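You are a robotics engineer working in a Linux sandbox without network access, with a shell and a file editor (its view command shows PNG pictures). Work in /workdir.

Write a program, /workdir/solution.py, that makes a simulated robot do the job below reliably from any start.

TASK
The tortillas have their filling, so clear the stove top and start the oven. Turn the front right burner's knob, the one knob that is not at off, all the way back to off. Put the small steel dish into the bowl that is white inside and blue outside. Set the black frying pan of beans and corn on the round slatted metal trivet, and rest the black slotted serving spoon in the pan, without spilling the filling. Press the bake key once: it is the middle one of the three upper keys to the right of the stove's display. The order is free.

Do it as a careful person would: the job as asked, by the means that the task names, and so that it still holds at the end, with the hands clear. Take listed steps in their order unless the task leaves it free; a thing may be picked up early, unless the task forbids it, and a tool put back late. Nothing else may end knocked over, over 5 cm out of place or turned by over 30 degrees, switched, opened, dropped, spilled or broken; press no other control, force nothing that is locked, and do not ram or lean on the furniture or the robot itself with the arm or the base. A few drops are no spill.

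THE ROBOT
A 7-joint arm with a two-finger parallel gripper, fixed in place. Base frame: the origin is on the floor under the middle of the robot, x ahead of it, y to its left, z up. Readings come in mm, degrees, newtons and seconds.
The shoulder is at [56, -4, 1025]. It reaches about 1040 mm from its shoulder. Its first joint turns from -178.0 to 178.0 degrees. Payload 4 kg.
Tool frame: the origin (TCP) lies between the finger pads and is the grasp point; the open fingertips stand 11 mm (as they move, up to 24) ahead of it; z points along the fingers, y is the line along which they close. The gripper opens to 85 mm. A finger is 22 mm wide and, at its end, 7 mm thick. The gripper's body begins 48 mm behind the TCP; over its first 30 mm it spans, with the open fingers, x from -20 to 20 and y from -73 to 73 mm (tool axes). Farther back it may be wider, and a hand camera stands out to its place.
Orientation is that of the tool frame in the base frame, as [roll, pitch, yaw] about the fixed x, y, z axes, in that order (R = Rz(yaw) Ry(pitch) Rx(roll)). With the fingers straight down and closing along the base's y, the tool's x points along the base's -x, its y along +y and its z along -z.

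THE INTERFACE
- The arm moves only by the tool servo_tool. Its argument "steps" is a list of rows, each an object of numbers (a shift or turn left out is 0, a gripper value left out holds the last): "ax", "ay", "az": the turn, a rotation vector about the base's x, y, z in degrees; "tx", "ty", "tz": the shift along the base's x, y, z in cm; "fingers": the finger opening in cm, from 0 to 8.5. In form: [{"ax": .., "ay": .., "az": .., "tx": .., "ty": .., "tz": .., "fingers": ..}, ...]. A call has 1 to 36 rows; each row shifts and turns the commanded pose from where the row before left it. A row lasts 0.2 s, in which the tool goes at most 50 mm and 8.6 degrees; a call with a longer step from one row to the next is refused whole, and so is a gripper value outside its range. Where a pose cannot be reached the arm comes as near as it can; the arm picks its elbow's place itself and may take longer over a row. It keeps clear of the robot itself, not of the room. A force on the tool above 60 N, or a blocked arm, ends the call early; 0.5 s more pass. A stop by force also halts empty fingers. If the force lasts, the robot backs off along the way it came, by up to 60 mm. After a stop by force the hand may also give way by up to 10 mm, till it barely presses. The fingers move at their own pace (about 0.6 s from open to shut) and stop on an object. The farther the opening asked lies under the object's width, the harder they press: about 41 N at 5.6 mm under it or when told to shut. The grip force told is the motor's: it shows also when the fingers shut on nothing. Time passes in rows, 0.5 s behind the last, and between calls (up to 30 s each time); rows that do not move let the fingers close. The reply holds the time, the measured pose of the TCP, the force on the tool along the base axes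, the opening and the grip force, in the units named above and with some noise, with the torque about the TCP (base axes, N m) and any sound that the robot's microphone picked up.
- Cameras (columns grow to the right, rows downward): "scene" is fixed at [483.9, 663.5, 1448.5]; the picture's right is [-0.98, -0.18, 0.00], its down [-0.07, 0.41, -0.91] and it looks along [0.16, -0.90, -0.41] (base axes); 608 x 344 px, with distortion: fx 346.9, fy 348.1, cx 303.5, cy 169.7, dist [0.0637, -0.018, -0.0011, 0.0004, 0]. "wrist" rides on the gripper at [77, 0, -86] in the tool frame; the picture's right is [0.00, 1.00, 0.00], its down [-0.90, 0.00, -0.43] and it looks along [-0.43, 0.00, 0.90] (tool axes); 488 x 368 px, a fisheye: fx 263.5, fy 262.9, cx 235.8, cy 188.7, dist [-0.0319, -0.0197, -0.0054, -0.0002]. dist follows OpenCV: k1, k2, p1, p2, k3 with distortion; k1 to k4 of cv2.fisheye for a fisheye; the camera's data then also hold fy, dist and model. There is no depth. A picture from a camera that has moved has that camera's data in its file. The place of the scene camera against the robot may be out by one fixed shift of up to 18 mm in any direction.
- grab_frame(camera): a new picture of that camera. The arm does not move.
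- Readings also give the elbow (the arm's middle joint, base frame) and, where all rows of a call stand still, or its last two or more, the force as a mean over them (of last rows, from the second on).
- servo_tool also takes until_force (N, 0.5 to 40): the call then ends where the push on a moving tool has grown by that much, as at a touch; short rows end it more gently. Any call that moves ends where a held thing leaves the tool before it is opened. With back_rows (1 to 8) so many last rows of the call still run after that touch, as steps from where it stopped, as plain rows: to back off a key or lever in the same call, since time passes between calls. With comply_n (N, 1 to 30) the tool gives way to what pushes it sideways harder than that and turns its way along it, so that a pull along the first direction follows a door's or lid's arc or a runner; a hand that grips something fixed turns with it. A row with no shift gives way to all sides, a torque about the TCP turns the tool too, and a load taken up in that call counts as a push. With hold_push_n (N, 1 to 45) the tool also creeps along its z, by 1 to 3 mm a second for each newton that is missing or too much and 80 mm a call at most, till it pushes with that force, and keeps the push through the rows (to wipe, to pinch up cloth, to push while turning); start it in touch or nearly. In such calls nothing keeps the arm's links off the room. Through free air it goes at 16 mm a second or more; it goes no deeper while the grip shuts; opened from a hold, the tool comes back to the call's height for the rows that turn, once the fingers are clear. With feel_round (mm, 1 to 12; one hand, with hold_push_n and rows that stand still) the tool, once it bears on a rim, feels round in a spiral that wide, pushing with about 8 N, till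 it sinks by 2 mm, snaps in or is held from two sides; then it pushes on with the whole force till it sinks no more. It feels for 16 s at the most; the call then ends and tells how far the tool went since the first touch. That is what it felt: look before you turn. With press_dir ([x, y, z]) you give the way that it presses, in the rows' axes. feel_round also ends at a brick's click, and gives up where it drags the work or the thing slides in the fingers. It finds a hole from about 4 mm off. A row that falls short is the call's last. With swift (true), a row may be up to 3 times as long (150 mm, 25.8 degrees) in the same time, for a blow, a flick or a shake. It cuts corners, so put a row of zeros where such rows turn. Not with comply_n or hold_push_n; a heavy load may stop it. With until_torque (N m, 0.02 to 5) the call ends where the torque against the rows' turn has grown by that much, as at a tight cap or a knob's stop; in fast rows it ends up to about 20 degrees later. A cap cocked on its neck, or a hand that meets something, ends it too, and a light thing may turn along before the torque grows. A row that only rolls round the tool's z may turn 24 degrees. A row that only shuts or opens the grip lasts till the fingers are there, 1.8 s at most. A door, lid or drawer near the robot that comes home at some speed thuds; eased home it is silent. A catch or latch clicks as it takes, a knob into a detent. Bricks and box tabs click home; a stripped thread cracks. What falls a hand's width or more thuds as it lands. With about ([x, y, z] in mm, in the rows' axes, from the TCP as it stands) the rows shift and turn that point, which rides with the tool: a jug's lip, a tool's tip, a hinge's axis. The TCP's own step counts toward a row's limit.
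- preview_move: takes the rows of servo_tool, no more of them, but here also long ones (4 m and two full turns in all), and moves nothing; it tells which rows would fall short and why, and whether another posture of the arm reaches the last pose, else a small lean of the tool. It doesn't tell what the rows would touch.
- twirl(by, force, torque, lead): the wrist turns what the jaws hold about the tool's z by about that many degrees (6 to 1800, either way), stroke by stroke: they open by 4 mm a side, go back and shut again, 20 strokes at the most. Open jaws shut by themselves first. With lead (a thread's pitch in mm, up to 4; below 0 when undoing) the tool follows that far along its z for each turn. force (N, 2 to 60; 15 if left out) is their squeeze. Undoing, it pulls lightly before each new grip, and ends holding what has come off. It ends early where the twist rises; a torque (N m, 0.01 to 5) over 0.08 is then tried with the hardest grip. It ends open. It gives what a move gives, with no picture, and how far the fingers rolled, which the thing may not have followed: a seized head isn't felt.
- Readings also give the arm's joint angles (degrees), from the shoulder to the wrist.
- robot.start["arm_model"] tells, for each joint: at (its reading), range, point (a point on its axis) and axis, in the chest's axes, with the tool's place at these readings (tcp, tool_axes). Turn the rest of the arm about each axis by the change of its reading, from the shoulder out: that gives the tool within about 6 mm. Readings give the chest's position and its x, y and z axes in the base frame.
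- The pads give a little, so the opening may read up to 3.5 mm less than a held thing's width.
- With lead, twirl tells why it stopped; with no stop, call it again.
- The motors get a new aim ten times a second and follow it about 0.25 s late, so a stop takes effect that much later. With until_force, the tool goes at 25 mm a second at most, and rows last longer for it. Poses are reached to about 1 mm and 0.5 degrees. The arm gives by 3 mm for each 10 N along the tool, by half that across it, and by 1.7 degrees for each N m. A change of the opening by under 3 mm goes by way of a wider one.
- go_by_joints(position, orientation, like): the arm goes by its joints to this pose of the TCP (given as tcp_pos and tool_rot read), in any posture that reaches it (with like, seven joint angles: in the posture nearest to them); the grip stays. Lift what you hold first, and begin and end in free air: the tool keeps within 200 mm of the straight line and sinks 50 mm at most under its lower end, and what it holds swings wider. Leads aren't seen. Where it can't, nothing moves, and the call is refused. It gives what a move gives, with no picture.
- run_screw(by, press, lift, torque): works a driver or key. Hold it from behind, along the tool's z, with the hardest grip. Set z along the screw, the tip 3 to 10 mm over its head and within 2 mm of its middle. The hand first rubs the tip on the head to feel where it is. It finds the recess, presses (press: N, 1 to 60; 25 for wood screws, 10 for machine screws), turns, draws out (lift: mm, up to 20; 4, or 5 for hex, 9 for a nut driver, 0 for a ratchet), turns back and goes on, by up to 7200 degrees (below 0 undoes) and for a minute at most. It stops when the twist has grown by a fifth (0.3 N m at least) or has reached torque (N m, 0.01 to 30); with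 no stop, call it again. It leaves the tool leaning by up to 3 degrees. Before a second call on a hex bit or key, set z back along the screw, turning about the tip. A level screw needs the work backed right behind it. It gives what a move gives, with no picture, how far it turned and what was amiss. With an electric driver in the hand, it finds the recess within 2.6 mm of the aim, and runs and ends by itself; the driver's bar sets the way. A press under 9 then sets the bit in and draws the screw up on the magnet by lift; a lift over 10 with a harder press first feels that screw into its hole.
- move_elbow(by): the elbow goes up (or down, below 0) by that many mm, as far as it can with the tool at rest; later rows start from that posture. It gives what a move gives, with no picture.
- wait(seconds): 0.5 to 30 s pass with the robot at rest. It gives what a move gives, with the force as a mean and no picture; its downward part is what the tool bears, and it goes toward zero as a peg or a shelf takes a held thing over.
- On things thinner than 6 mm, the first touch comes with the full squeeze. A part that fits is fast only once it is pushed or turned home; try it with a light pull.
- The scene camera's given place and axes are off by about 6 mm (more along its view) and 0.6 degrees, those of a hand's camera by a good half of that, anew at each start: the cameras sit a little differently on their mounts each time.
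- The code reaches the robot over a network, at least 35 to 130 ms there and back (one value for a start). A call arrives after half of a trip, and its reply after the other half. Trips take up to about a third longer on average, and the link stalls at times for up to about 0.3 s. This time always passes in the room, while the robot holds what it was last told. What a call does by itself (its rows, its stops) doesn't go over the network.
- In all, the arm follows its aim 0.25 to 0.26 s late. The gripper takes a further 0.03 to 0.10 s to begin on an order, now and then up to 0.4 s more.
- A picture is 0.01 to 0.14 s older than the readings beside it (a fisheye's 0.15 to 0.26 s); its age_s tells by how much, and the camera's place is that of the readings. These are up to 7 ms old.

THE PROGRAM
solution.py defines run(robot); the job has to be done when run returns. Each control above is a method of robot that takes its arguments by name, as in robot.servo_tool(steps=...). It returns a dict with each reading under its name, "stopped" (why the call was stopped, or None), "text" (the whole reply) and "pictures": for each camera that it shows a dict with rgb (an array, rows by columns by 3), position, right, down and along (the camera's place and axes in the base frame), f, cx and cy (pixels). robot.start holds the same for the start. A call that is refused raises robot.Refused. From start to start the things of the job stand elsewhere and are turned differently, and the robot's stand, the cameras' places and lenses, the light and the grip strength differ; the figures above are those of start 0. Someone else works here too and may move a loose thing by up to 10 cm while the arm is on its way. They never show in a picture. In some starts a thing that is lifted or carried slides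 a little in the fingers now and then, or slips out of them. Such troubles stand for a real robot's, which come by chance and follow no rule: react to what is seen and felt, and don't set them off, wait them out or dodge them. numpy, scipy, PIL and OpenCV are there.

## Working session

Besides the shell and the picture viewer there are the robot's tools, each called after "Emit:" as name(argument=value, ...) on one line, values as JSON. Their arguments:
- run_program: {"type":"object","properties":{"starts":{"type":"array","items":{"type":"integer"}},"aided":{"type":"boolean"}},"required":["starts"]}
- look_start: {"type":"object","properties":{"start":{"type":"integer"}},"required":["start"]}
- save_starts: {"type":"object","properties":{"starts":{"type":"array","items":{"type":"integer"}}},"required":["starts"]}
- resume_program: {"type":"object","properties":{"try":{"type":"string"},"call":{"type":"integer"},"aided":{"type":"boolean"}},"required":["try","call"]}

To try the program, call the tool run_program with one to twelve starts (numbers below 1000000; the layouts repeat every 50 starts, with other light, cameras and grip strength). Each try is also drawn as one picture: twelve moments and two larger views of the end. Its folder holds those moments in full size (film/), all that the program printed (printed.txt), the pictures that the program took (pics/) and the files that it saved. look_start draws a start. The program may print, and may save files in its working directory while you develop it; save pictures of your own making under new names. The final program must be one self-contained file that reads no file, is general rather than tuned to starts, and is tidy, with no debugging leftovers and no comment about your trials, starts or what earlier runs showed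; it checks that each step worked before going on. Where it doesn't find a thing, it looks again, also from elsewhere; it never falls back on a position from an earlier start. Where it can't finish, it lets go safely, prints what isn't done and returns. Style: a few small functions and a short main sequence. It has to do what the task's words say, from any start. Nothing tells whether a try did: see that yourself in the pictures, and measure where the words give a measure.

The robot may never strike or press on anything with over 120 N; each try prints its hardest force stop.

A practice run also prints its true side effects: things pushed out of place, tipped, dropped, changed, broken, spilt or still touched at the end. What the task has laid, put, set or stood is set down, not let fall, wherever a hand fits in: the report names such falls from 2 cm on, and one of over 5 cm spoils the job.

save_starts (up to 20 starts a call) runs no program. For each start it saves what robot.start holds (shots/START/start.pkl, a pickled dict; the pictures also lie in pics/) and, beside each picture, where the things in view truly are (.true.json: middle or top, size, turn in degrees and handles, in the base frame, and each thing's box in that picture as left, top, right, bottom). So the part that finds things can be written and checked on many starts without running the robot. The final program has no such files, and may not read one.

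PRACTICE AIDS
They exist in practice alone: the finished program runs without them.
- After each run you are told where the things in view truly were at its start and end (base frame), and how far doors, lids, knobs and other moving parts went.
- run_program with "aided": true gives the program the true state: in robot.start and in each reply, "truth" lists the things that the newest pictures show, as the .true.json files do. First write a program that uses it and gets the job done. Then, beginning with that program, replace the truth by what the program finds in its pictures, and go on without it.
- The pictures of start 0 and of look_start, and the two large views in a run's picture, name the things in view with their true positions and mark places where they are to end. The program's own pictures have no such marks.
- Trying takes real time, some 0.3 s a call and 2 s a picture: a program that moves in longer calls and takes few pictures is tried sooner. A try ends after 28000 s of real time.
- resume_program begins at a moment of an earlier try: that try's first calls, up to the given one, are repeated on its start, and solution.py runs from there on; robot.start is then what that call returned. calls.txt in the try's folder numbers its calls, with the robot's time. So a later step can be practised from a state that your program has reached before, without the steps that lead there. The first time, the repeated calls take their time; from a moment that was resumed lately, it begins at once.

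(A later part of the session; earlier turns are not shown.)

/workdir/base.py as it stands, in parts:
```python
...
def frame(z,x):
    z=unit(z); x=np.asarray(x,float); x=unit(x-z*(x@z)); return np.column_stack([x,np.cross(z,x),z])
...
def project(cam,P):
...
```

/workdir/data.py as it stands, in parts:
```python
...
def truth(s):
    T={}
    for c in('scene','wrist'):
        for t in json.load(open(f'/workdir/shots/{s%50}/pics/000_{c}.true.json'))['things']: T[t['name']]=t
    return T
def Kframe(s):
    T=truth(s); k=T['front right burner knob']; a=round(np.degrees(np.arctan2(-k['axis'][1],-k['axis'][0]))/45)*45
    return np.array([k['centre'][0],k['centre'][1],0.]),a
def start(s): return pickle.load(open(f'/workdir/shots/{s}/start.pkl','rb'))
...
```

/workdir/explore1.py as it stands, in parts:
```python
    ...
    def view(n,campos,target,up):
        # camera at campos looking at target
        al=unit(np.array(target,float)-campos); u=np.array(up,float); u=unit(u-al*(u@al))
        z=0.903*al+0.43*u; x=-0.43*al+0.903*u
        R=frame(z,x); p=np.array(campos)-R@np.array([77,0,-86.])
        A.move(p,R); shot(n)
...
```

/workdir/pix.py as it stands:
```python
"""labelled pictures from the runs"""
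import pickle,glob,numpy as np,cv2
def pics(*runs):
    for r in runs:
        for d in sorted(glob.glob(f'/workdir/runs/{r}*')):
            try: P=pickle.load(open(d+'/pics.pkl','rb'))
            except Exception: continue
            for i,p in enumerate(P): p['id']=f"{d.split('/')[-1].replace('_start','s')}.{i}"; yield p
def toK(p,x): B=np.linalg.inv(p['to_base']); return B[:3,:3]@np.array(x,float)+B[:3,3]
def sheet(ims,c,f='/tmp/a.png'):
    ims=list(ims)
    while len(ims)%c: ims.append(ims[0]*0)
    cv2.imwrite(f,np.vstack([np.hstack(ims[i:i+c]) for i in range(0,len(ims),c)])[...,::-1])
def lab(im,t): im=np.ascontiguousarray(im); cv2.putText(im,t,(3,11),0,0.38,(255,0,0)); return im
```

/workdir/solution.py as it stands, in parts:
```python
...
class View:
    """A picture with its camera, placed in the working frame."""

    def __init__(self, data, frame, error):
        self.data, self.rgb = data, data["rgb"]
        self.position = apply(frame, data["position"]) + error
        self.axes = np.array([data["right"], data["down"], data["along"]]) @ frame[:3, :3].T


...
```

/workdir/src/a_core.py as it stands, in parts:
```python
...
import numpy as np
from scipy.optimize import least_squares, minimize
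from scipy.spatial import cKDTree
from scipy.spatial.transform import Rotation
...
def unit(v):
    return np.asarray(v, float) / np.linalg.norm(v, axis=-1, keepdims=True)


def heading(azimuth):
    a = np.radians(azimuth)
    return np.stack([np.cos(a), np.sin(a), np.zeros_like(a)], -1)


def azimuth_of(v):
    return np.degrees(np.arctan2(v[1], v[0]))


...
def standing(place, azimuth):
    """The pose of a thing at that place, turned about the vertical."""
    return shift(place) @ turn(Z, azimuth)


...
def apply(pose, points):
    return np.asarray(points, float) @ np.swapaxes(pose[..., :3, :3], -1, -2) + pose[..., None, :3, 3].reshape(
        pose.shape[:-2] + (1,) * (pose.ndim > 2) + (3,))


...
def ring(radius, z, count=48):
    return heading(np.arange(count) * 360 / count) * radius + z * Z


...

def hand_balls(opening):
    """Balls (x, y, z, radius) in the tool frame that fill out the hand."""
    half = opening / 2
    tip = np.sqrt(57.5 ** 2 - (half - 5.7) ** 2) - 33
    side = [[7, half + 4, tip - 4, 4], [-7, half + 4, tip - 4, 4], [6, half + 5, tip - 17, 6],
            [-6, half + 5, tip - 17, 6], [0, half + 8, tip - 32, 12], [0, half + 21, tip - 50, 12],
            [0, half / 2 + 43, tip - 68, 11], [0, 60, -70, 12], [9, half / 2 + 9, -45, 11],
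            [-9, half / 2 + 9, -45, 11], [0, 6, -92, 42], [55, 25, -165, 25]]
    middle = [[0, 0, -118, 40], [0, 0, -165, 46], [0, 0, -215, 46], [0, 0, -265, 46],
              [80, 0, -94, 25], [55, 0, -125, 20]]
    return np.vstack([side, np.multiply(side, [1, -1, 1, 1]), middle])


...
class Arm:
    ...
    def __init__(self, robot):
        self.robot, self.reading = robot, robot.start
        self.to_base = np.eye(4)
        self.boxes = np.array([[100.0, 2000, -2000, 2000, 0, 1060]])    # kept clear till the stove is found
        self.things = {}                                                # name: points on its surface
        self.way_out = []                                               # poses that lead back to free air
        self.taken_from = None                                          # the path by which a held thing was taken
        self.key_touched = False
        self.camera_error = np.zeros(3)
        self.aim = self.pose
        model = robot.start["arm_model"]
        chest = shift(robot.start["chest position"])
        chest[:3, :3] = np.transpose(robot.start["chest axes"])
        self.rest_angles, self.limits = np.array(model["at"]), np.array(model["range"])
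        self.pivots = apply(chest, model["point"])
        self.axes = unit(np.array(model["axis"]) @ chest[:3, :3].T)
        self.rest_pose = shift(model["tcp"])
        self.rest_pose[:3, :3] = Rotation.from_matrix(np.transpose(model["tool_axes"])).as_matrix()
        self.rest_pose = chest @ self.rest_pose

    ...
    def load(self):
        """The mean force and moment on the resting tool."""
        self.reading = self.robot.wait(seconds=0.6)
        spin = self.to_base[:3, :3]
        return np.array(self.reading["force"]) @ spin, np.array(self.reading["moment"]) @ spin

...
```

View /tmp/a.png

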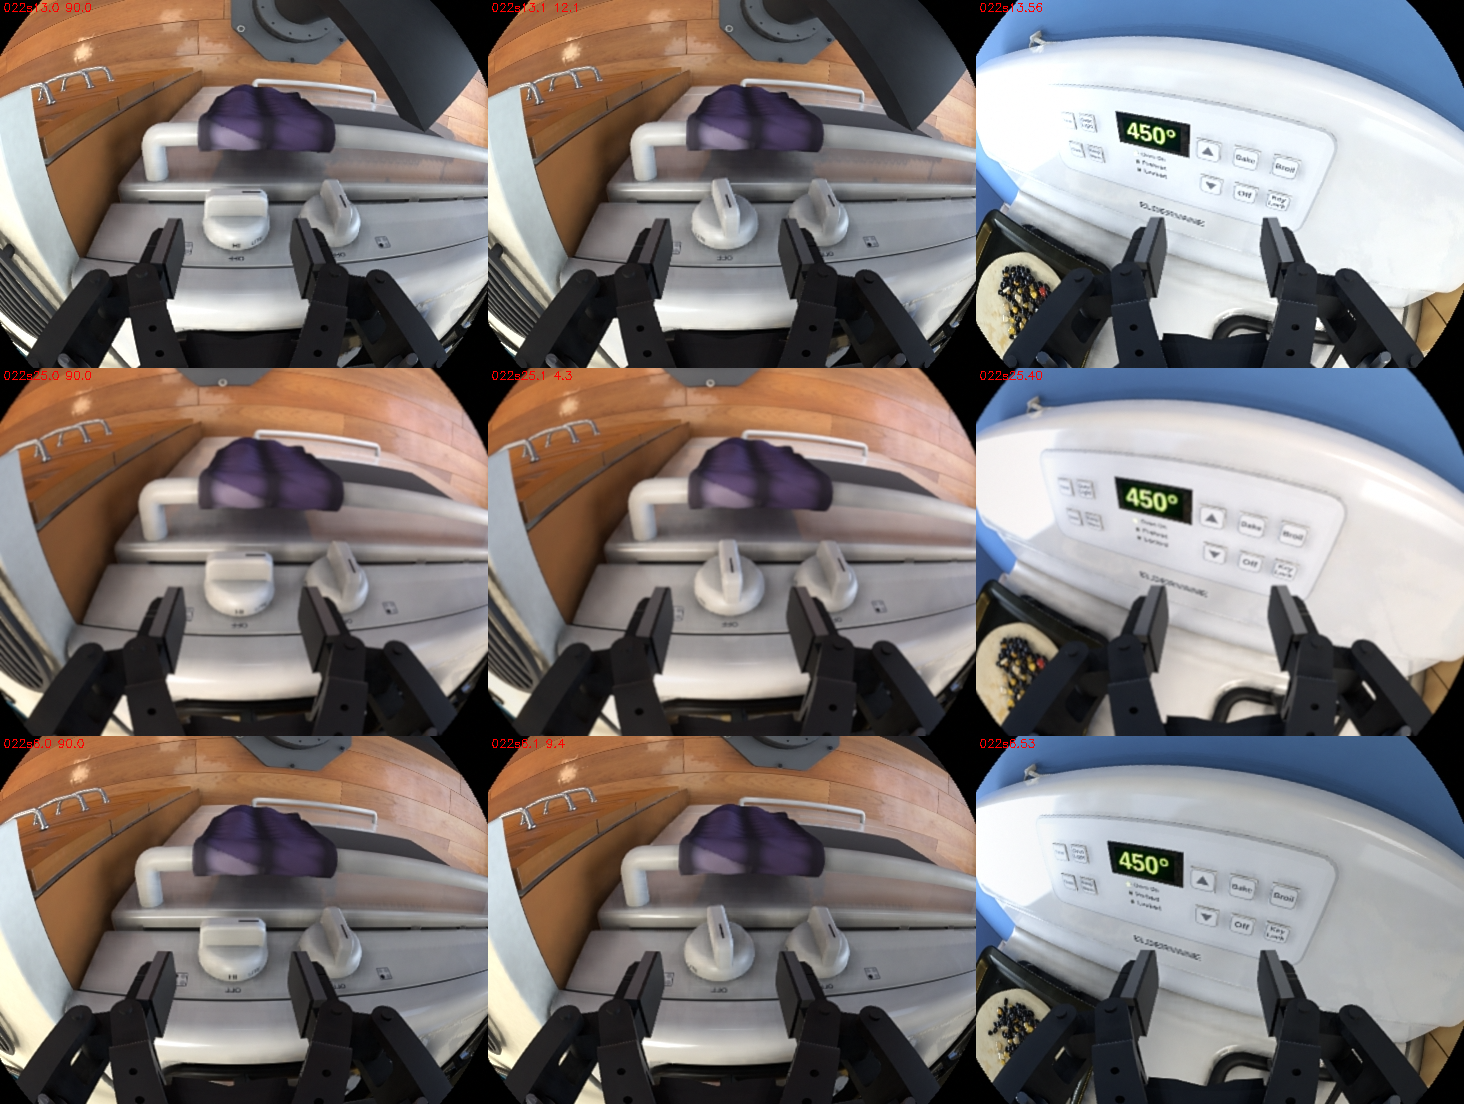

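```bash
cd /workdir && cat > t.py <<'E'
from pix import *; import base
out=[]
P=list(pics('022'))
def tool(p):
    T=p['to_base']@p['tcp']; return lambda x: np.asarray(x,float)@T[:3,:3].T+T[:3,3]
sel=[[p for p in P if p['id'].startswith(r+'.') and 'find_key' in p['where']][0] for r in ('022s13','022s25','022s6')]+[[p for p in P if p['id'].startswith(r+'.') and 'find_bowl' in p['where']][1] for r in ('022s13','022s25','022s6')]
for p in sel:
    f=tool(p); h=p['w']/2; tip=np.sqrt(57.5**2-(h-5.7)**2)-33; print(p['id'],p['w'],tip,p['data']['cx'],p['data']['cy'],p['data']['f'])
    S=2.4; x0,y0=85,200
    im=cv2.resize(p['data']['rgb'][y0:y0+130,x0:x0+305],None,fx=S,fy=S,interpolation=cv2.INTER_CUBIC); im=(255*(im/255.)**.6).astype(np.uint8)
    for s in (1,-1):
        for a,b in (([-11,h,tip-37],[-11,h,tip]),([-11,h,tip],[11,h,tip]),([11,h,tip],[11,h+7,tip]),([11,h+7,tip],[11,h+7,tip-37]),([11,h,tip],[11,h,tip-37])):
            q=base.project(p['data'],f(np.linspace(a,b,6)*[1,s,1])); q=(q-[x0,y0]+.5)*S-.5
            for u in q: cv2.circle(im,tuple(np.round(u).astype(int)),1,(255,0,0),-1)
    out.append(lab(im,p['id']))
sheet(out,2)
E
python3 t.py
```

```text
022s13.56 50.2 21.12845831907648 235.8 188.7 263.5
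022s25.40 49.8 21.1997232465259 235.8 188.7 263.5
022s6.53 49.7 21.21740956556298 235.8 188.7 263.5
022s13.4 56.3 19.936258840231616 235.8 188.7 263.5
022s25.3 57.0 19.786456596365703 235.8 188.7 263.5
022s6.4 56.5 19.893737814603348 235.8 188.7 263.5
```

View /tmp/a.png

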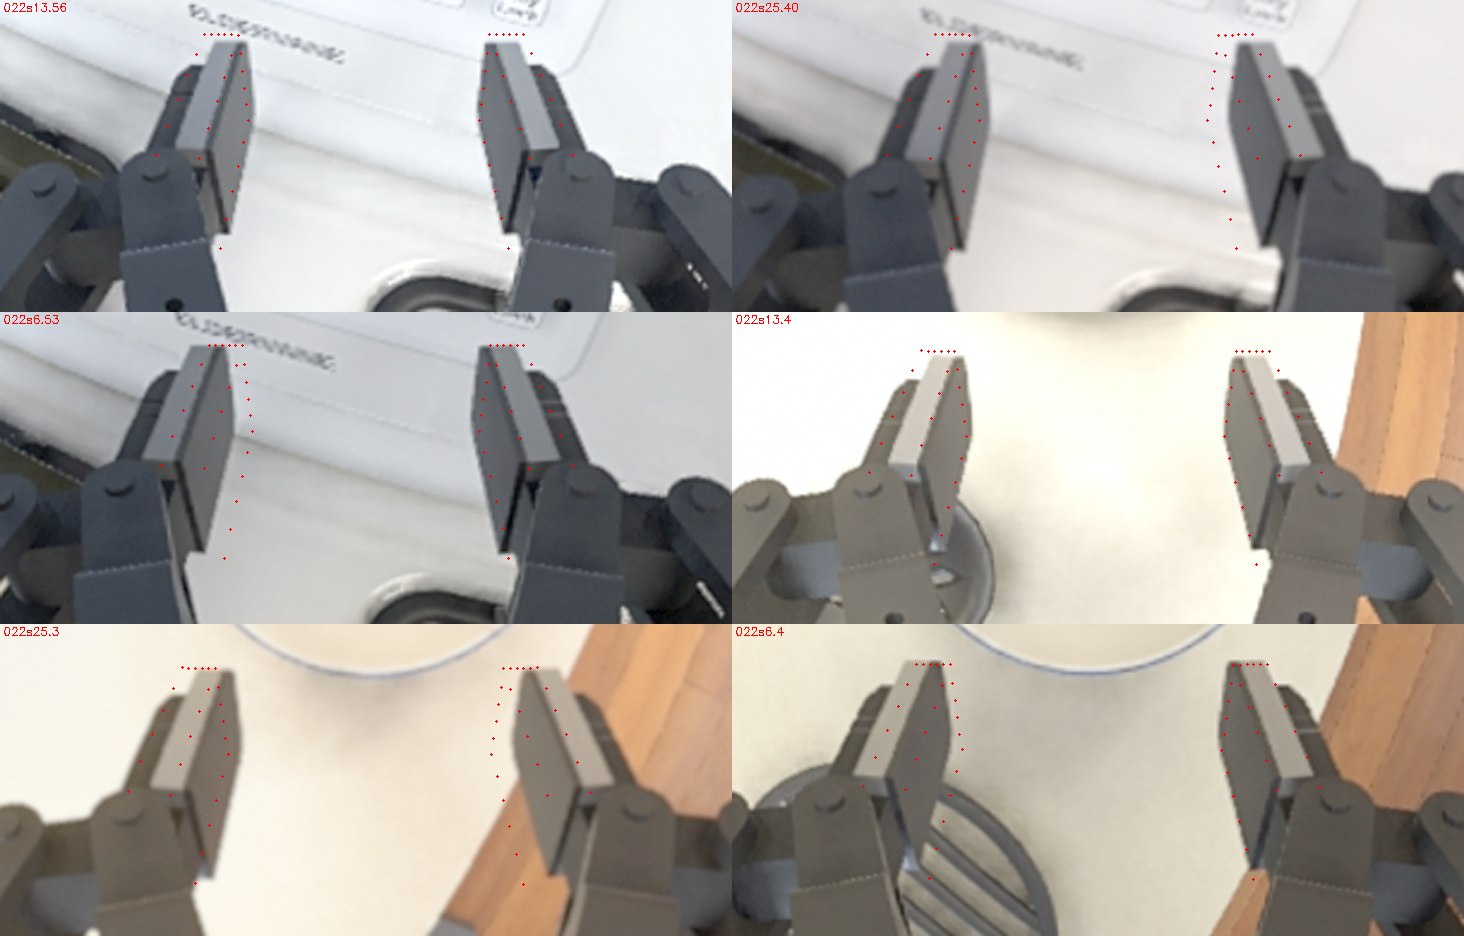

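```bash
cd /workdir && cat > t.py <<'E'
from pix import *; import base
P=list(pics('023_start30'))
sel=[]
import re
for i,p in enumerate(P): print(i,p['cam'][0],re.sub(r':\d+','',p['where'])[8:],end=' | ')
sel=[P[i] for i in (2,4,12,13,15,16,17,19,26,29,30,35)]
sheet([lab(cv2.resize(p['data']['rgb'],(366,276),interpolation=cv2.INTER_AREA),p['id']) for p in sel],4)
E
python3 t.py
```

```text
0 w find_knob<turn_knob_off | 1 w find_knob<turn_knob_off | 2 w look_at<find<find_bowl<dish_into_bowl | 3 w look_at<find<find_bowl<dish_into_bowl | 4 w dish_into_bowl | 5 w look_at<find<dish_into_bowl | 6 w look_at<find<dish_into_bowl | 7 w check_unmoved<pick<pick_dish<dish_into_bowl | 8 w look_at<find<find_bowl<dish_into_bowl | 9 w look_at<find<find_bowl<dish_into_bowl | 10 w look_at<find<find_bowl<dish_into_bowl | 11 w look_at<find<find_bowl<dish_into_bowl | 12 w dish_into_bowl | 13 w look_at<find<find_pan<spoon_into_pan | 14 w look_at<find<find_pan<spoon_into_pan | 15 w spoon_into_pan | 16 w look_at<find<spoon_into_pan | 17 w look_at<find<spoon_into_pan | 18 w check_unmoved<pick<pick_spoon<spoon_into_pan | 19 w look_at<find<find_pan<spoon_into_pan | 20 w look_at<find<find_pan<spoon_into_pan | 21 w look_at<find<find_pan<spoon_into_pan | 22 w look_at<find<find_pan<spoon_into_pan | 23 w spoon_into_pan | 24 w look_at<find<find_pan<pan_onto_trivet | 25 w look_at<find<find_pan<pan_onto_trivet | 26 w look_at<find<pan_onto_trivet | 27 w look_at<find<pan_onto_trivet | 28 w look_at<find<find_pan<pan_onto_trivet | 29 w look_at<find<find_pan<pan_onto_trivet | 30 w look_at<find<pan_onto_trivet | 31 w look_at<find<pan_onto_trivet | 32 w carry_pan<pan_onto_trivet | 33 w carry_pan<pan_onto_trivet | 34 s carry_pan<pan_onto_trivet | 35 w carry_pan<pan_onto_trivet | 36 s carry_pan<pan_onto_trivet |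 37 w carry_pan<pan_onto_trivet | 38 s carry_pan<pan_onto_trivet | 39 w carry_pan<pan_onto_trivet | 40 s carry_pan<pan_onto_trivet | 41 w carry_pan<pan_onto_trivet | 42 s carry_pan<pan_onto_trivet | 43 w carry_pan<pan_onto_trivet | 44 s carry_pan<pan_onto_trivet | 45 w carry_pan<pan_onto_trivet | 46 s carry_pan<pan_onto_trivet | 47 w look_at<find<find_pan<pan_onto_trivet | 48 w look_at<find<find_pan<pan_onto_trivet | 49 w look_at<pan_onto_trivet | 50 w find_key<press_bake_key | 51 w press_bake_key | 
```

View /tmp/a.png

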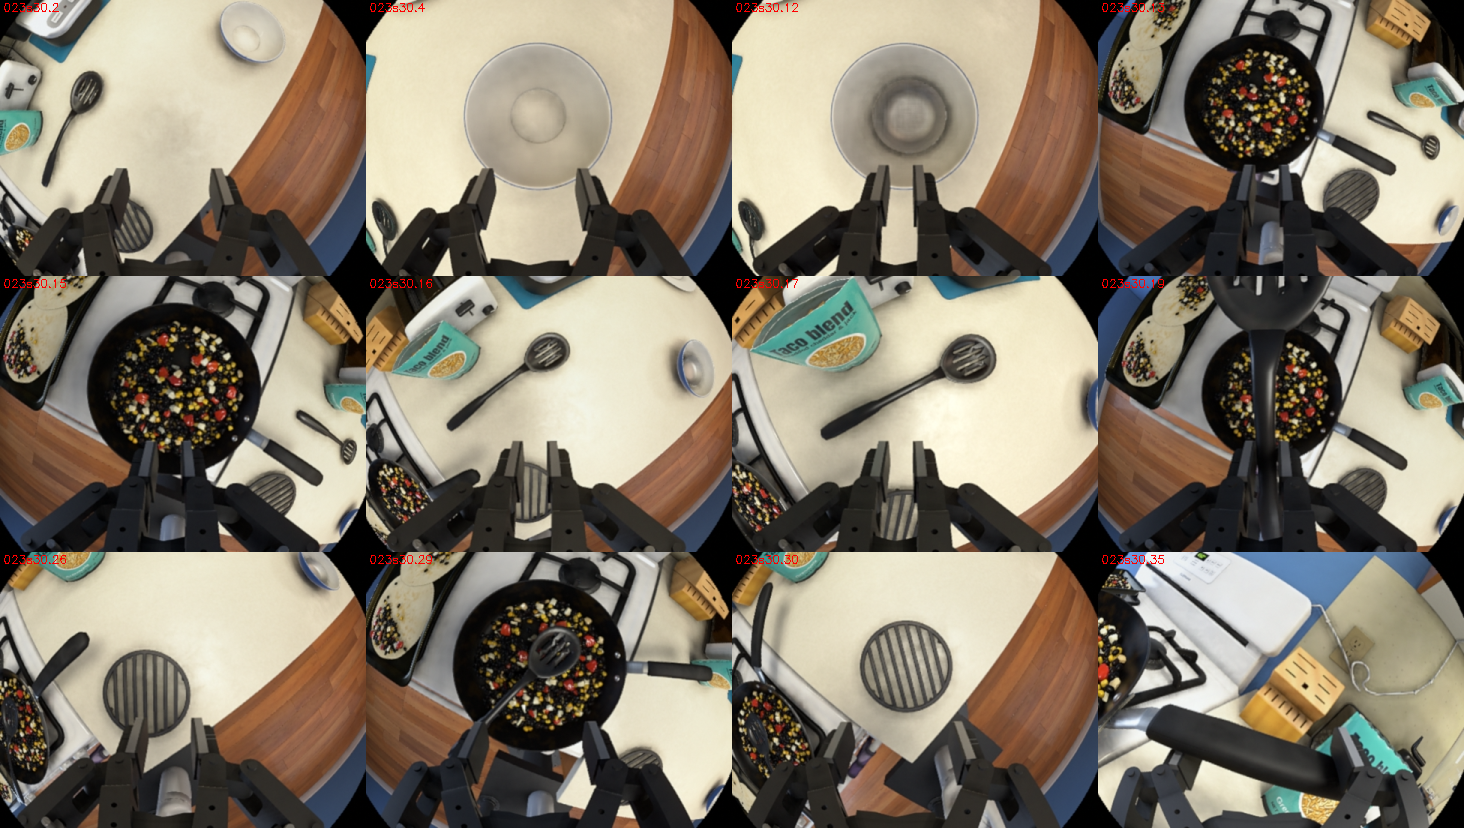

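```bash
cd /workdir && cp src/b_vision.py src/old_stub.py
cat > src/b_vision.py <<'E'
# ---------------------------------------------------------------- seeing

class View:
    """A picture with its camera, placed in the working frame."""

    def __init__(self, data, frame, error):
        self.data = data
        self.position = apply(frame, data["position"]) + error
        self.axes = np.array([data["right"], data["down"], data["along"]]) @ frame[:3, :3].T
        red, green, blue = np.log(cv2.GaussianBlur(data["rgb"].astype(np.float32), (0, 0), 0.7) + 12).transpose(2, 0, 1)
        self.white = np.minimum(np.minimum(red, green), blue)
        self.blue = blue - np.maximum(red, green)
        self.hidden = np.zeros(red.shape, np.uint8)

    def project(self, points):
        """The columns and rows of points; NaN beyond the rim of the lens."""
        x, y, z = np.moveaxis(((points - self.position) @ self.axes.T).astype(np.float32), -1, 0)
        off_axis = np.hypot(x, y) + 1e-6
        angle, k = np.arctan2(off_axis, z), self.data["dist"]
        if self.data["model"] == "fisheye":
            radius = angle * np.polyval([k[3], k[2], k[1], k[0], 1], angle ** 2)
        else:
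            radius = np.tan(angle) * np.polyval([k[4], k[1], k[0], 1], np.tan(angle) ** 2)
        scale = np.where(angle < 1.03, radius / off_axis, np.nan)
        return self.data["cx"] + self.data["f"] * x * scale, self.data["cy"] + self.data["fy"] * y * scale

    def sample(self, image, points):
        """An image's values where the points appear; NaN where they are out of sight."""
        columns, rows = np.nan_to_num(self.project(points), nan=-9)
        return map_coordinates(np.where(self.hidden, np.nan, image), [rows, columns], order=1, cval=np.nan)

    def hide(self, pose, balls):
        """Leave out the part of the picture that balls at that pose cover."""
        for centre, radius in zip(apply(pose, balls[:, :3]), balls[:, 3]):
            across = unit(np.cross(centre - self.position, self.axes[0]))
            outline = centre + ring(radius + 2, 0, 12)[:, :2] @ [across, np.cross(across, unit(centre - self.position))]
            pixels = np.transpose(self.project(outline))
            pixels = pixels[np.isfinite(pixels[:, 0])]
            if len(pixels) > 2:
                cv2.fillConvexPoly(self.hidden, pixels.round().astype(np.int32), 1)


def edge(corners, normal, spacing):
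    """Points along a line, each with the direction in which the picture brightens."""
    lines = [np.linspace(a, b, int(np.linalg.norm(np.subtract(b, a)) / spacing) + 2) for a, b in zip(corners, corners[1:])]
    return np.array([[point, normal] for point in np.vstack(lines)], float)


def rim(radius, z, count=48):
    """The edge of a dark disc."""
    return np.stack([ring(radius, z, count), ring(1, 0, count)], 1)


def mirrored(edges):
    return np.vstack([edges, edges * [1, -1, 1]])


def placed(places, points):
    """A model's points for each of several places (x, y, z, azimuth)."""
    ahead, left = heading(places[:, None, 3]), heading(places[:, None, 3] + 90)
    return places[:, None, :3] + points[:, :1] * ahead + points[:, 1:2] * left + points[:, 2:] * Z


def grid(centre, spans, steps):
    ranges = [middle + step * np.arange(-(span // step), span // step + 1) for middle, span, step in zip(centre, spans, steps)]
    return np.stack(np.meshgrid(*ranges), -1).reshape(-1, len(ranges))


def clarity(view, image, edges, places, gap, contrast):
    """How clearly a model's edges show at each place, up to 1. Those out of sight count as half missing."""
    scores = []
    for some in np.array_split(places, len(places) // 4000 + 1):
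        dark, light = (view.sample(image, placed(some, edges[:, 0] + side * gap * edges[:, 1])) for side in (-1, 1))
        rise = np.tanh((light - dark) / contrast)
        scores.append(2 * np.nansum(rise, 1) / (len(edges) + np.isfinite(rise).sum(1)))
    return np.concatenate(scores)


def fit(view, image, edges, places, steps, gap, contrast):
    """Find the best of the places for a model and refine it, from the given steps down.

    Its edges are probed at first a step away, in the end gap away. Gives the place and its clarity.
    """
    steps, found = np.array(steps, float), []
    scores = clarity(view, image, edges, places, max(steps[:3].max(), gap), contrast)
    for _ in range(min(4, len(places))):
        place = places[scores.argmax()]
        scores[np.all(np.abs(places - place) <= 3 * steps, axis=1)] = -1
        for part in 0.5 ** np.arange(1, 3 + np.log2(max(steps[:3].max() / gap, 1) * 2)):
            nearby = grid(place, 2 * part * steps, np.maximum(part * steps, 1e-9))
            rated = clarity(view, image, edges, nearby, max(part * steps[:3].max(), gap), contrast)
            place = nearby[rated.argmax()]
        found.append((place, rated.max()))
    return max(found, key=lambda choice: choice[1])


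def fingertips(opening):
    """The outline of the finger pads as the wrist camera sees them, in the tool frame."""
    half, tip = opening / 2, tip_reach(opening)
    return mirrored(np.vstack([edge([[10, half, tip], [-11, half, tip], [-11, half, tip - 30]], -Y, 2.5),
                               edge([[11, half + 1, tip], [11, half + 5.5, tip]], unit([1, 0, 1]), 0.6),
                               edge([[11, half + 6.5, tip - 1], [11, half + 6.5, tip - 5]], Y, 2)]))


E
python3 - <<'E'
s=open('/workdir/src/old_stub.py').read(); open('/workdir/src/b_vision.py','a').write(s[s.index('KNOB = '):])
p='/workdir/src/a_core.py'; s=open(p).read()
s=s.replace("from scipy.optimize import least_squares, minimize\n","from scipy.ndimage import map_coordinates\n")
s=s.replace('''def hand_balls(opening):
    """Balls (x, y, z, radius) in the tool frame that fill out the hand."""
    half = opening / 2
    tip = np.sqrt(57.5 ** 2 - (half - 5.7) ** 2) - 33
''','''def tip_reach(opening):
    """How far the fingertips stand ahead of the TCP."""
    return np.sqrt(57.5 ** 2 - (opening / 2 - 5.7) ** 2) - 33


def hand_balls(opening):
    """Balls (x, y, z, radius) in the tool frame that fill out the hand."""
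    half, tip = opening / 2, tip_reach(opening)
''')
open(p,'w').write(s)
E
cat > t.py <<'E'
from pix import *; import offline,time
np.set_printoptions(suppress=True,precision=1,linewidth=200)
g=offline.load('a_core','b_vision'); globals().update(g)
def cal(p):
    v=View(p['data'],np.linalg.inv(p['to_base']@p['tcp']),0)
    pl,sc=fit(v,v.white,fingertips(p['w']),grid([0,0,0,0],[8,8,8,0],[2,2,2,1]),[2,2,2,0],0.5,0.5)
    return -pl[:3],sc
seen={}
for p in pics('022','016','012'):
    if p['cam']=='wrist' and ('find_key' in p['where'] or ('find_bowl' in p['where'] and p['w']>40)):
        seen.setdefault(p['id'].split('.')[0],[]).append(p)
for r,L in seen.items():
    t=time.time(); print(r,*[ '%s w%.0f %.2f'%(e,p['w'],s) for p in (L[0],L[1],L[-1]) for e,s in [cal(p)]],'%.1f'%(time.time()-t))
E
python3 t.py
```

```text
022s13 [ 3.5 -0.3 -3.4] w56 0.74 [ 3.2 -0.6 -3.4] w56 0.66 [ 3.6 -0.4 -2.8] w50 0.76 0.6
022s15 [2.  2.4 0.2] w56 0.77 [ 2.3  2.3 -0.5] w56 0.72 [3.  2.4 0.8] w50 0.78 0.6
022s23 [2.1 2.4 0.3] w56 0.41 [1.8 2.4 1.1] w56 0.81 [1.7 1.8 2.4] w50 0.78 0.6
022s25 [-2.1 -3.4  3.4] w57 0.61 [-1.5 -3.7  2.6] w57 0.60 [-1.3 -3.4  5.4] w50 0.70 0.6
022s30 [2.9 5.7 0.6] w55 0.63 [3.1 5.9 0.8] w55 0.73 [4.4 5.1 0.1] w51 0.73 0.7
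022s6 [-2.6  1.6  2.6] w56 0.73 [-2.5  1.4  2.6] w56 0.69 [-2.2  2.3  3.3] w51 0.79 0.7
016s23 [2.2 2.6 0.4] w56 0.40 [1.9 2.2 1.2] w56 0.81 [2.4 2.2 1.8] w50 0.77 0.6
016s3 [-2.2  0.4  3.1] w56 0.48 [-1.9  0.1  3.6] w56 0.67 [-3.8  1.2  4. ] w50 0.61 0.6
016s7 [ 5.9  0.8 -4.8] w55 0.66 [ 5.6  0.3 -4.1] w55 0.73 [ 4.4  1.1 -4.2] w50 0.67 0.6
012s1 [-1.5 -3.5 -1.9] w56 0.43 [-0.8 -3.4  0.9] w56 0.71 [-1.6 -2.6  1.2] w50 0.68 0.6
012s2 [ 4.5  3.8 -0.3] w56 0.68 [4.2 2.8 0.5] w56 0.70 [1.8 3.6 1.1] w51 0.68 0.7
012s3 [ 2.6  2.2 -3.7] w85 0.31 [-1.3 -0.1  3.1] w85 0.65 [-4.4  1.3  5. ] w50 0.60 0.6
012s5 [0.2 0.8 9.1] w56 0.73 [-0.2  0.8  8.7] w56 0.71 [1.4 1.1 9.4] w50 0.73 0.7
```

```bash
cd /workdir && cat >> pix.py <<'E'
import os,offline
np.set_printoptions(suppress=True,precision=1,linewidth=200)
G=offline.load('a_core','b_vision')
def cal(p):
    v=G['View'](p['data'],np.linalg.inv(p['to_base']@p['tcp']),0)
    pl,sc=G['fit'](v,v.white,G['fingertips'](p['w']),G['grid']([0,0,0,0],[10,10,12,0],[2,2,2,1]),[2,2,2,0],0.5,0.5)
    return -pl[:3],sc
def labelled(*runs):
    """pictures with p['view'] (calibrated, hand hidden) in the true kitchen frame"""
    import data
    C=pickle.load(open('/workdir/cal.pkl','rb')) if os.path.exists('/workdir/cal.pkl') else {}
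    by={}
    for p in pics(*runs): by.setdefault(p['id'].split('.')[0],[]).append(p)
    for r,L in by.items():
        s=int(r.split('s')[1])
        if s not in C:
            E=[cal(p) for p in L if p['cam']=='wrist' and p['w']>45 and any(k in p['where'] for k in('find_key','find_bowl','calibrate'))][:8]
            C[s]=np.median([e for e,sc in E if sc>.55],0); pickle.dump(C,open('/workdir/cal.pkl','wb'))
        K=G['standing'](*data.Kframe(s))
        for p in L:
            p['tcp']=np.linalg.inv(K)@p['to_base']@p['tcp']; p['to_base']=K; p['s']=s; p['cal']=C[s]
            yield p
def view(p,g=None):
    g=g or G
    v=g['View'](p['data'],np.linalg.inv(p['to_base']),p['tcp'][:3,:3]@p['cal'] if p['cam']=='wrist' else 0)
    if p['cam']=='wrist': v.hide(p['tcp'],g['finger_balls'](p['w']))
    return v
def ortho(v,o,ex,ey,w,h,s,step=0,gam=.7):
    u,t=np.meshgrid((np.arange(w)-(w-1)/2)*s,(np.arange(h)-(h-1)/2)*s)
    c,r=np.nan_to_num(v.project(np.asarray(o,float)+u[...,None]*np.asarray(ex,float)+t[...,None]*np.asarray(ey,float)),nan=-9)
    im=cv2.remap(v.data['rgb'],c.astype(np.float32),r.astype(np.float32),cv2.INTER_CUBIC); im=(255*(im/255.)**gam).astype(np.uint8)
    if step:
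        for k in range(-60,61):
            a=int(round(k*step/s+(w-1)/2)); b=int(round(k*step/s+(h-1)/2))
            if k%2==0: cv2.putText(im,str(k*step),(a-10,h-4),0,0.3,(255,0,0)); cv2.putText(im,str(k*step),(2,b+3),0,0.3,(255,0,0))
            for j in range(-60,61): cv2.circle(im,(a,int(round(j*step/s+(h-1)/2))),1,(0,255,0) if k and j else (255,0,0),-1)
    return im
def overlay(v,pts=(),S=1,col=(255,0,0),im=None,mask=True):
    if im is None:
        im=v.data['rgb'].copy()
        if mask: im[v.hidden>0]=im[v.hidden>0]//2+np.array([0,60,0],np.uint8)
        im=cv2.resize(im,None,fx=S,fy=S,interpolation=cv2.INTER_CUBIC)
    if len(pts):
      for q in np.transpose(v.project(np.asarray(pts,float))):
        if np.isfinite(q[0]): cv2.circle(im,tuple(np.round((q+.5)*S-.5).astype(int)),1,col,-1)
    return im
E
python3 - <<'E'
p='/workdir/src/b_vision.py'; s=open(p).read()
s=s.replace('''def fingertips(opening):''','''def finger_balls(opening):
    """The hand's balls that show in the wrist camera's pictures."""
    balls = hand_balls(opening)
    return balls[(balls[:, 0] < 20) & (balls[:, 2] > -100)] + [0, 0, 0, 2]


def fingertips(opening):''')
open(p,'w').write(s)
E
cat > t.py <<'E'
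from pix import *
P={p['id']:p for p in labelled('022','023')}
a=ortho(view(P['023s30.13']),[100,0,915],[0,-1,0],[-1,0,0],900,700,1.2,50)
ims=[overlay(view(P[k]),S=.72) for k in('023s30.4','023s30.12','023s30.29')]
ims=[np.pad(i,((0,0),(0,0),(0,0))) for i in ims]
b=np.vstack(ims); b=cv2.resize(b,(int(b.shape[1]*700/b.shape[0]),700))
sheet([np.hstack([a,b])],1)
E
python3 t.py
```

```text
(no output)
```

View /tmp/a.png

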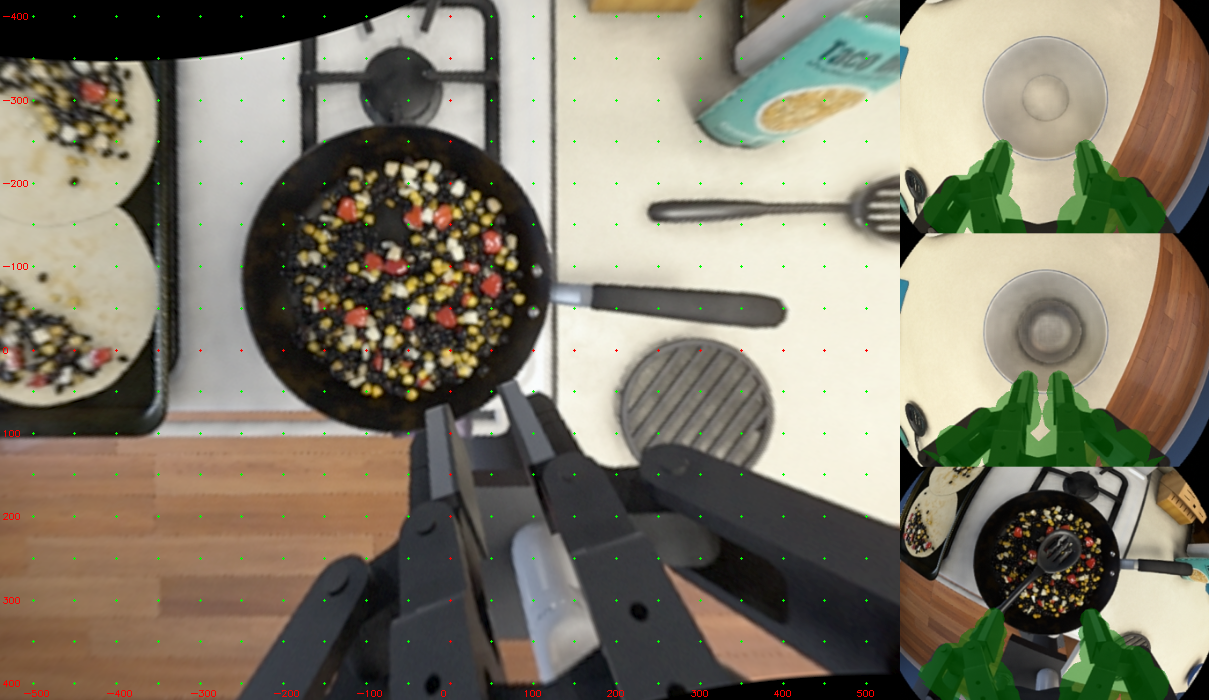

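```bash
cd /workdir && cat >> pix.py <<'E'
def shots():
    import data
    from scipy.spatial.transform import Rotation
    for s in range(40):
        st=data.start(s); K=G['standing'](*data.Kframe(s)); T=G['shift'](st['tcp_pos']); T[:3,:3]=Rotation.from_euler('xyz',st['tool_rot'],degrees=True).as_matrix()
        p=dict(id=f'shot{s}',s=s,cam='wrist',data=st['pictures']['wrist'],to_base=K,tcp=np.linalg.inv(K)@T,w=st['gripper_width'],truth=data.truth(s),known=data.truth(s),where='start',cal=np.zeros(3),scene=st['pictures']['scene'])
        yield p
E
cat > t.py <<'E'
from pix import *
globals().update(G)
P=[p for p in labelled('022') if p['cam']=='wrist' and 'look_at' in p['where'] and ('dish_into' in p['where'] or 'spoon_into' in p['where'])][::2]
V=[view(p) for p in P]; print(len(V))
def scan(name,E,n,zr=12):
    n=np.array(n,float); pl=np.array([[*(n*d+[0,0,z]),0] for d in np.arange(-14,14.1,1) for z in np.arange(-zr,zr+.1,2)])
    S=sum(np.maximum(clarity(v,v.white,E,pl,1.5,.5),0) for v in V); o=np.argsort(-S)[:3]; print(name,[(pl[i,:3].tolist(),round(S[i],1)) for i in o])
scan('counter front',edge([[-122,-130,915],[-122,-800,915]],X,20),X)
scan('counter left',edge([[-115,-120,915],[-20,-120,915]],-Y,10),Y)
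scan('gap right',edge([[30,-124,915],[500,-124,915]],-Y,20),Y)
scan('gap left',edge([[30,-120,912],[500,-120,912]],Y,20),Y)
scan('sheet right',edge([[60,305,970],[470,305,970]],-Y,20),Y)
scan('sheet front',edge([[10,350,970],[10,570,970]],-X,20),X)
scan('grate right',edge([[340,-63,935],[490,-63,935]],-Y,10),Y)
scan('grate left',edge([[340,179,935],[490,179,935]],Y,10),Y)
scan('grate back',edge([[530,-20,935],[530,140,935]],X,10),X)
pl=grid([176.4,51.3,946,0],[3,3,4,0],[1,1,1,1])
for r in (154,155,156,157):
    S=sum(np.maximum(clarity(v,v.white,rim(r,49.5),pl,1.5,.8),0) for v in V); print(r,pl[S.argmax()],S.max())
E
python3 t.py
```

```text
54
counter front [([2.0, 0.0, -6.0], np.float64(17.0)), ([3.0, 0.0, -4.0], np.float64(17.0)), ([1.0, 0.0, -8.0], np.float64(16.9))]
counter left [([0.0, -1.0, -12.0], np.float64(6.2)), ([0.0, 0.0, -12.0], np.float64(6.1)), ([0.0, 0.0, -10.0], np.float64(6.0))]
gap right [([0.0, -7.0, -8.0], np.float64(13.4)), ([0.0, -7.0, -10.0], np.float64(12.9)), ([0.0, -6.0, -8.0], np.float64(12.9))]
gap left [([0.0, -3.0, -6.0], np.float64(10.0)), ([0.0, -2.0, -4.0], np.float64(9.5)), ([0.0, -2.0, -6.0], np.float64(9.5))]
sheet right [([0.0, -2.0, -12.0], np.float64(10.2)), ([0.0, -3.0, -12.0], np.float64(10.1)), ([0.0, -4.0, -10.0], np.float64(10.0))]
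sheet front [([5.0, 0.0, -2.0], np.float64(11.5)), ([4.0, 0.0, -4.0], np.float64(11.5)), ([5.0, 0.0, 0.0], np.float64(11.4))]
grate right [([0.0, 4.0, -12.0], np.float64(15.4)), ([0.0, 4.0, -10.0], np.float64(15.2)), ([0.0, 5.0, -8.0], np.float64(15.1))]
grate left [([0.0, -7.0, 0.0], np.float64(14.6)), ([0.0, -7.0, -2.0], np.float64(14.4)), ([0.0, -7.0, 2.0], np.float64(13.8))]
grate back [([-4.0, 0.0, -12.0], np.float64(15.4)), ([-5.0, 0.0, -12.0], np.float64(15.1)), ([-3.0, 0.0, -12.0], np.float64(14.4))]
154 [179.4  53.3 949.    0. ] 10.943961117043884
155 [179.4  53.3 947.    0. ] 10.963344154527075
156 [179.4  54.3 945.    0. ] 11.058474898670369
157 [179.4  54.3 943.    0. ] 11.135692191122818
```

```bash
cd /workdir && cat > t2.py <<'E'
from pix import *
globals().update(G)
P={p['id']:p for p in labelled('022','023')}
out=[]
def spoonpose(p):
    t=p['truth']['black slotted spoon']; c=toK(p,t['centre']); h=toK(p,t['handles'][0]); return standing([c[0],c[1],915],azimuth_of(c-h))
for k in ('023s30.17','022s6.22'):
    p=P[k]; T=spoonpose(p); v=view(p); print(v.position-T[:3,3])
    out.append(ortho(v,T[:3,3]+18*Z,T[:3,0],-T[:3,1],1300,330,.3,10))
T=standing([176.4,51.3,946],-95)
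v=view(P['023s30.26']); print(v.position-T[:3,3])
out.append(ortho(v,apply(T,[220,0,88]),T[:3,0],-T[:3,1],1300,250,.3,10))
sheet([np.vstack(out)],1)
E
python3 t2.py
```

```text
[  1.8  -6.8 330. ]
[-74.5 545.2 406.6]
[-146.2 -428.5  363. ]
```

View /tmp/a.png

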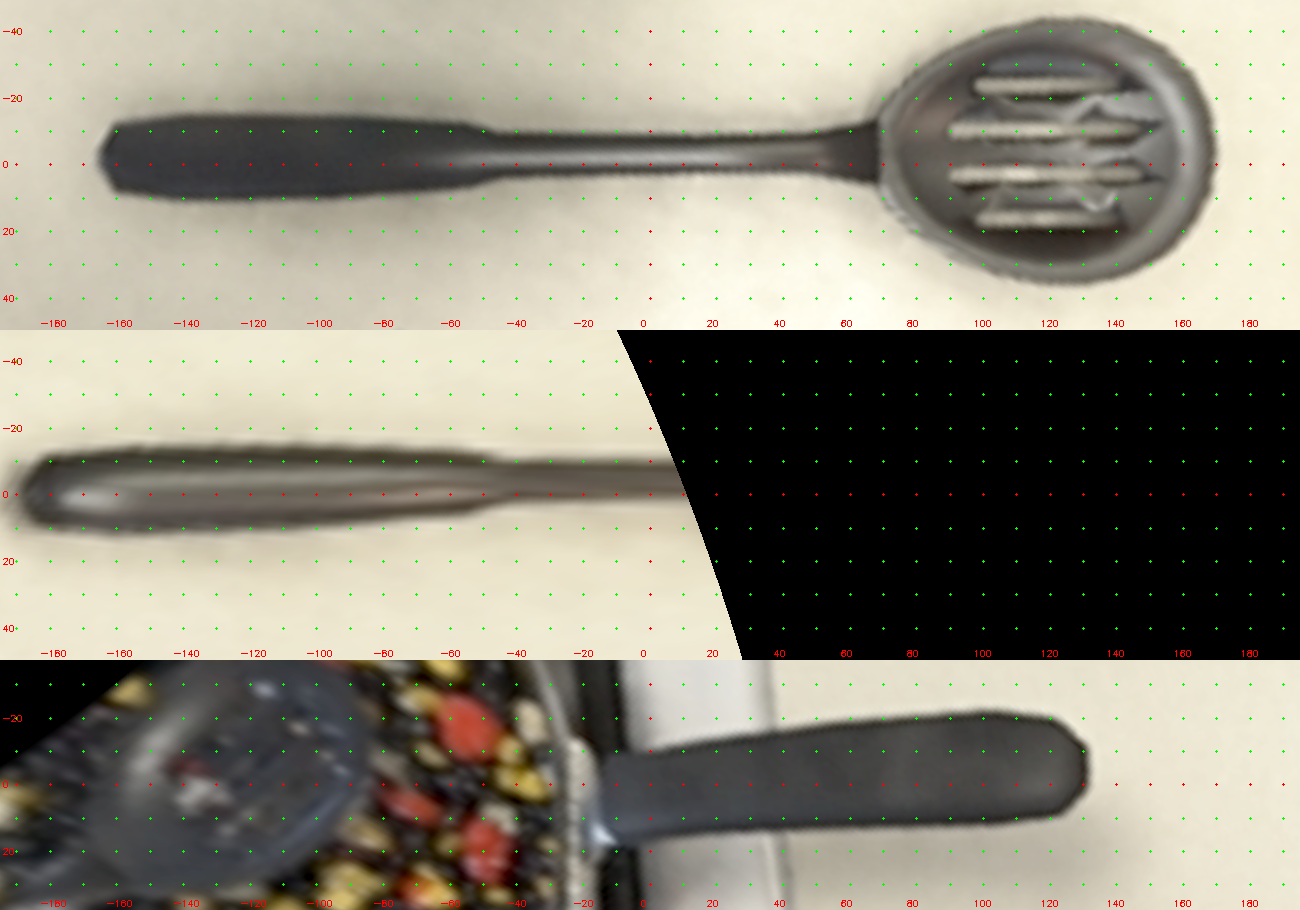

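```bash
cd /workdir && cat > t.py <<'E'
from pix import *
globals().update(G)
A=[p for p in labelled('022','023','016') if p['cam']=='wrist' and p['truth']]
def spoonpose(p):
    t=p['truth']['black slotted spoon']; c=toK(p,t['centre']); h=toK(p,t['handles'][0]); return np.array([c[0],c[1],915,azimuth_of(c-h)]),c[2]
S=[(view(p),spoonpose(p)[0]) for p in A if 'black slotted spoon' in p['truth'] and spoonpose(p)[1]<935 and spoonpose(p)[0][1]<-350][::3]
H=[(view(p),np.array([180,55,946,-95.5])) for p in A if 'frying pan' in p['truth'] and np.linalg.norm(toK(p,p['truth']['frying pan']['centre'])-[180,-45,999])<3][::4]
print(len(S),len(H))
def scan(V,x,ws,zs,ys=np.arange(-5,5.1,1)):
    W,ZZ,YY=[a.ravel() for a in np.meshgrid(ws,zs,ys)]; tot=0
    for v,pl in V:
        T=standing(pl[:3],pl[3]); sc=0
        for s in (1,-1):
          for dx in(-3,3):
            f=lambda o: v.sample(v.white,apply(T,np.c_[W*0+x+dx,YY+s*(W+o),ZZ]))
            sc=sc+np.nan_to_num(np.tanh((f(1.5)-f(-1.5))/1.))
        tot=tot+np.maximum(sc,0)**2
    i=tot.argmax(); print(x,'w',W[i],'z',ZZ[i],'y',YY[i],round(tot[i]))
for x,w in ((-160,11),(-130,12),(-95,12),(-60,10),(-35,6),(0,6),(40,6),(62,9),(85,25),(105,36),(128,40),(150,34),(163,22)): scan(S,x,np.arange(w-4,w+4.1,.5),np.arange(0,36,1.5))
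for x,w,z in ((185,10,60),(205,12,74),(230,13,81),(258,14,87),(285,15,92),(310,16,96),(335,16,98),(350,12,99)): scan(H,x,np.arange(w-4,w+4.1,.5),np.arange(z-12,z+12,1.))
E
python3 t.py
```

```text
99 117
-160 w 12.0 z 3.0 y 3.0 149
-130 w 13.5 z 6.0 y 3.0 130
-95 w 12.5 z 10.5 y 3.0 129
-60 w 10.0 z 16.5 y 3.0 168
-35 w 6.5 z 19.5 y 3.0 170
0 w 6.0 z 22.5 y 3.0 174
40 w 6.0 z 24.0 y 2.0 150
62 w 8.5 z 16.5 y 2.0 152
85 w 28.0 z 9.0 y 4.0 49
105 w 36.5 z 16.5 y 1.0 82
128 w 40.0 z 16.5 y 2.0 110
150 w 35.0 z 15.0 y 2.0 67
163 w 25.0 z 18.0 y 1.0 27
185 w 11.5 z 71.0 y 2.0 46
205 w 13.0 z 67.0 y 3.0 262
230 w 13.5 z 75.0 y 3.0 296
258 w 14.5 z 83.0 y 3.0 309
285 w 15.5 z 90.0 y 2.0 324
310 w 16.0 z 93.0 y 2.0 317
335 w 16.0 z 93.0 y 3.0 341
350 w 13.5 z 93.0 y 3.0 214
```

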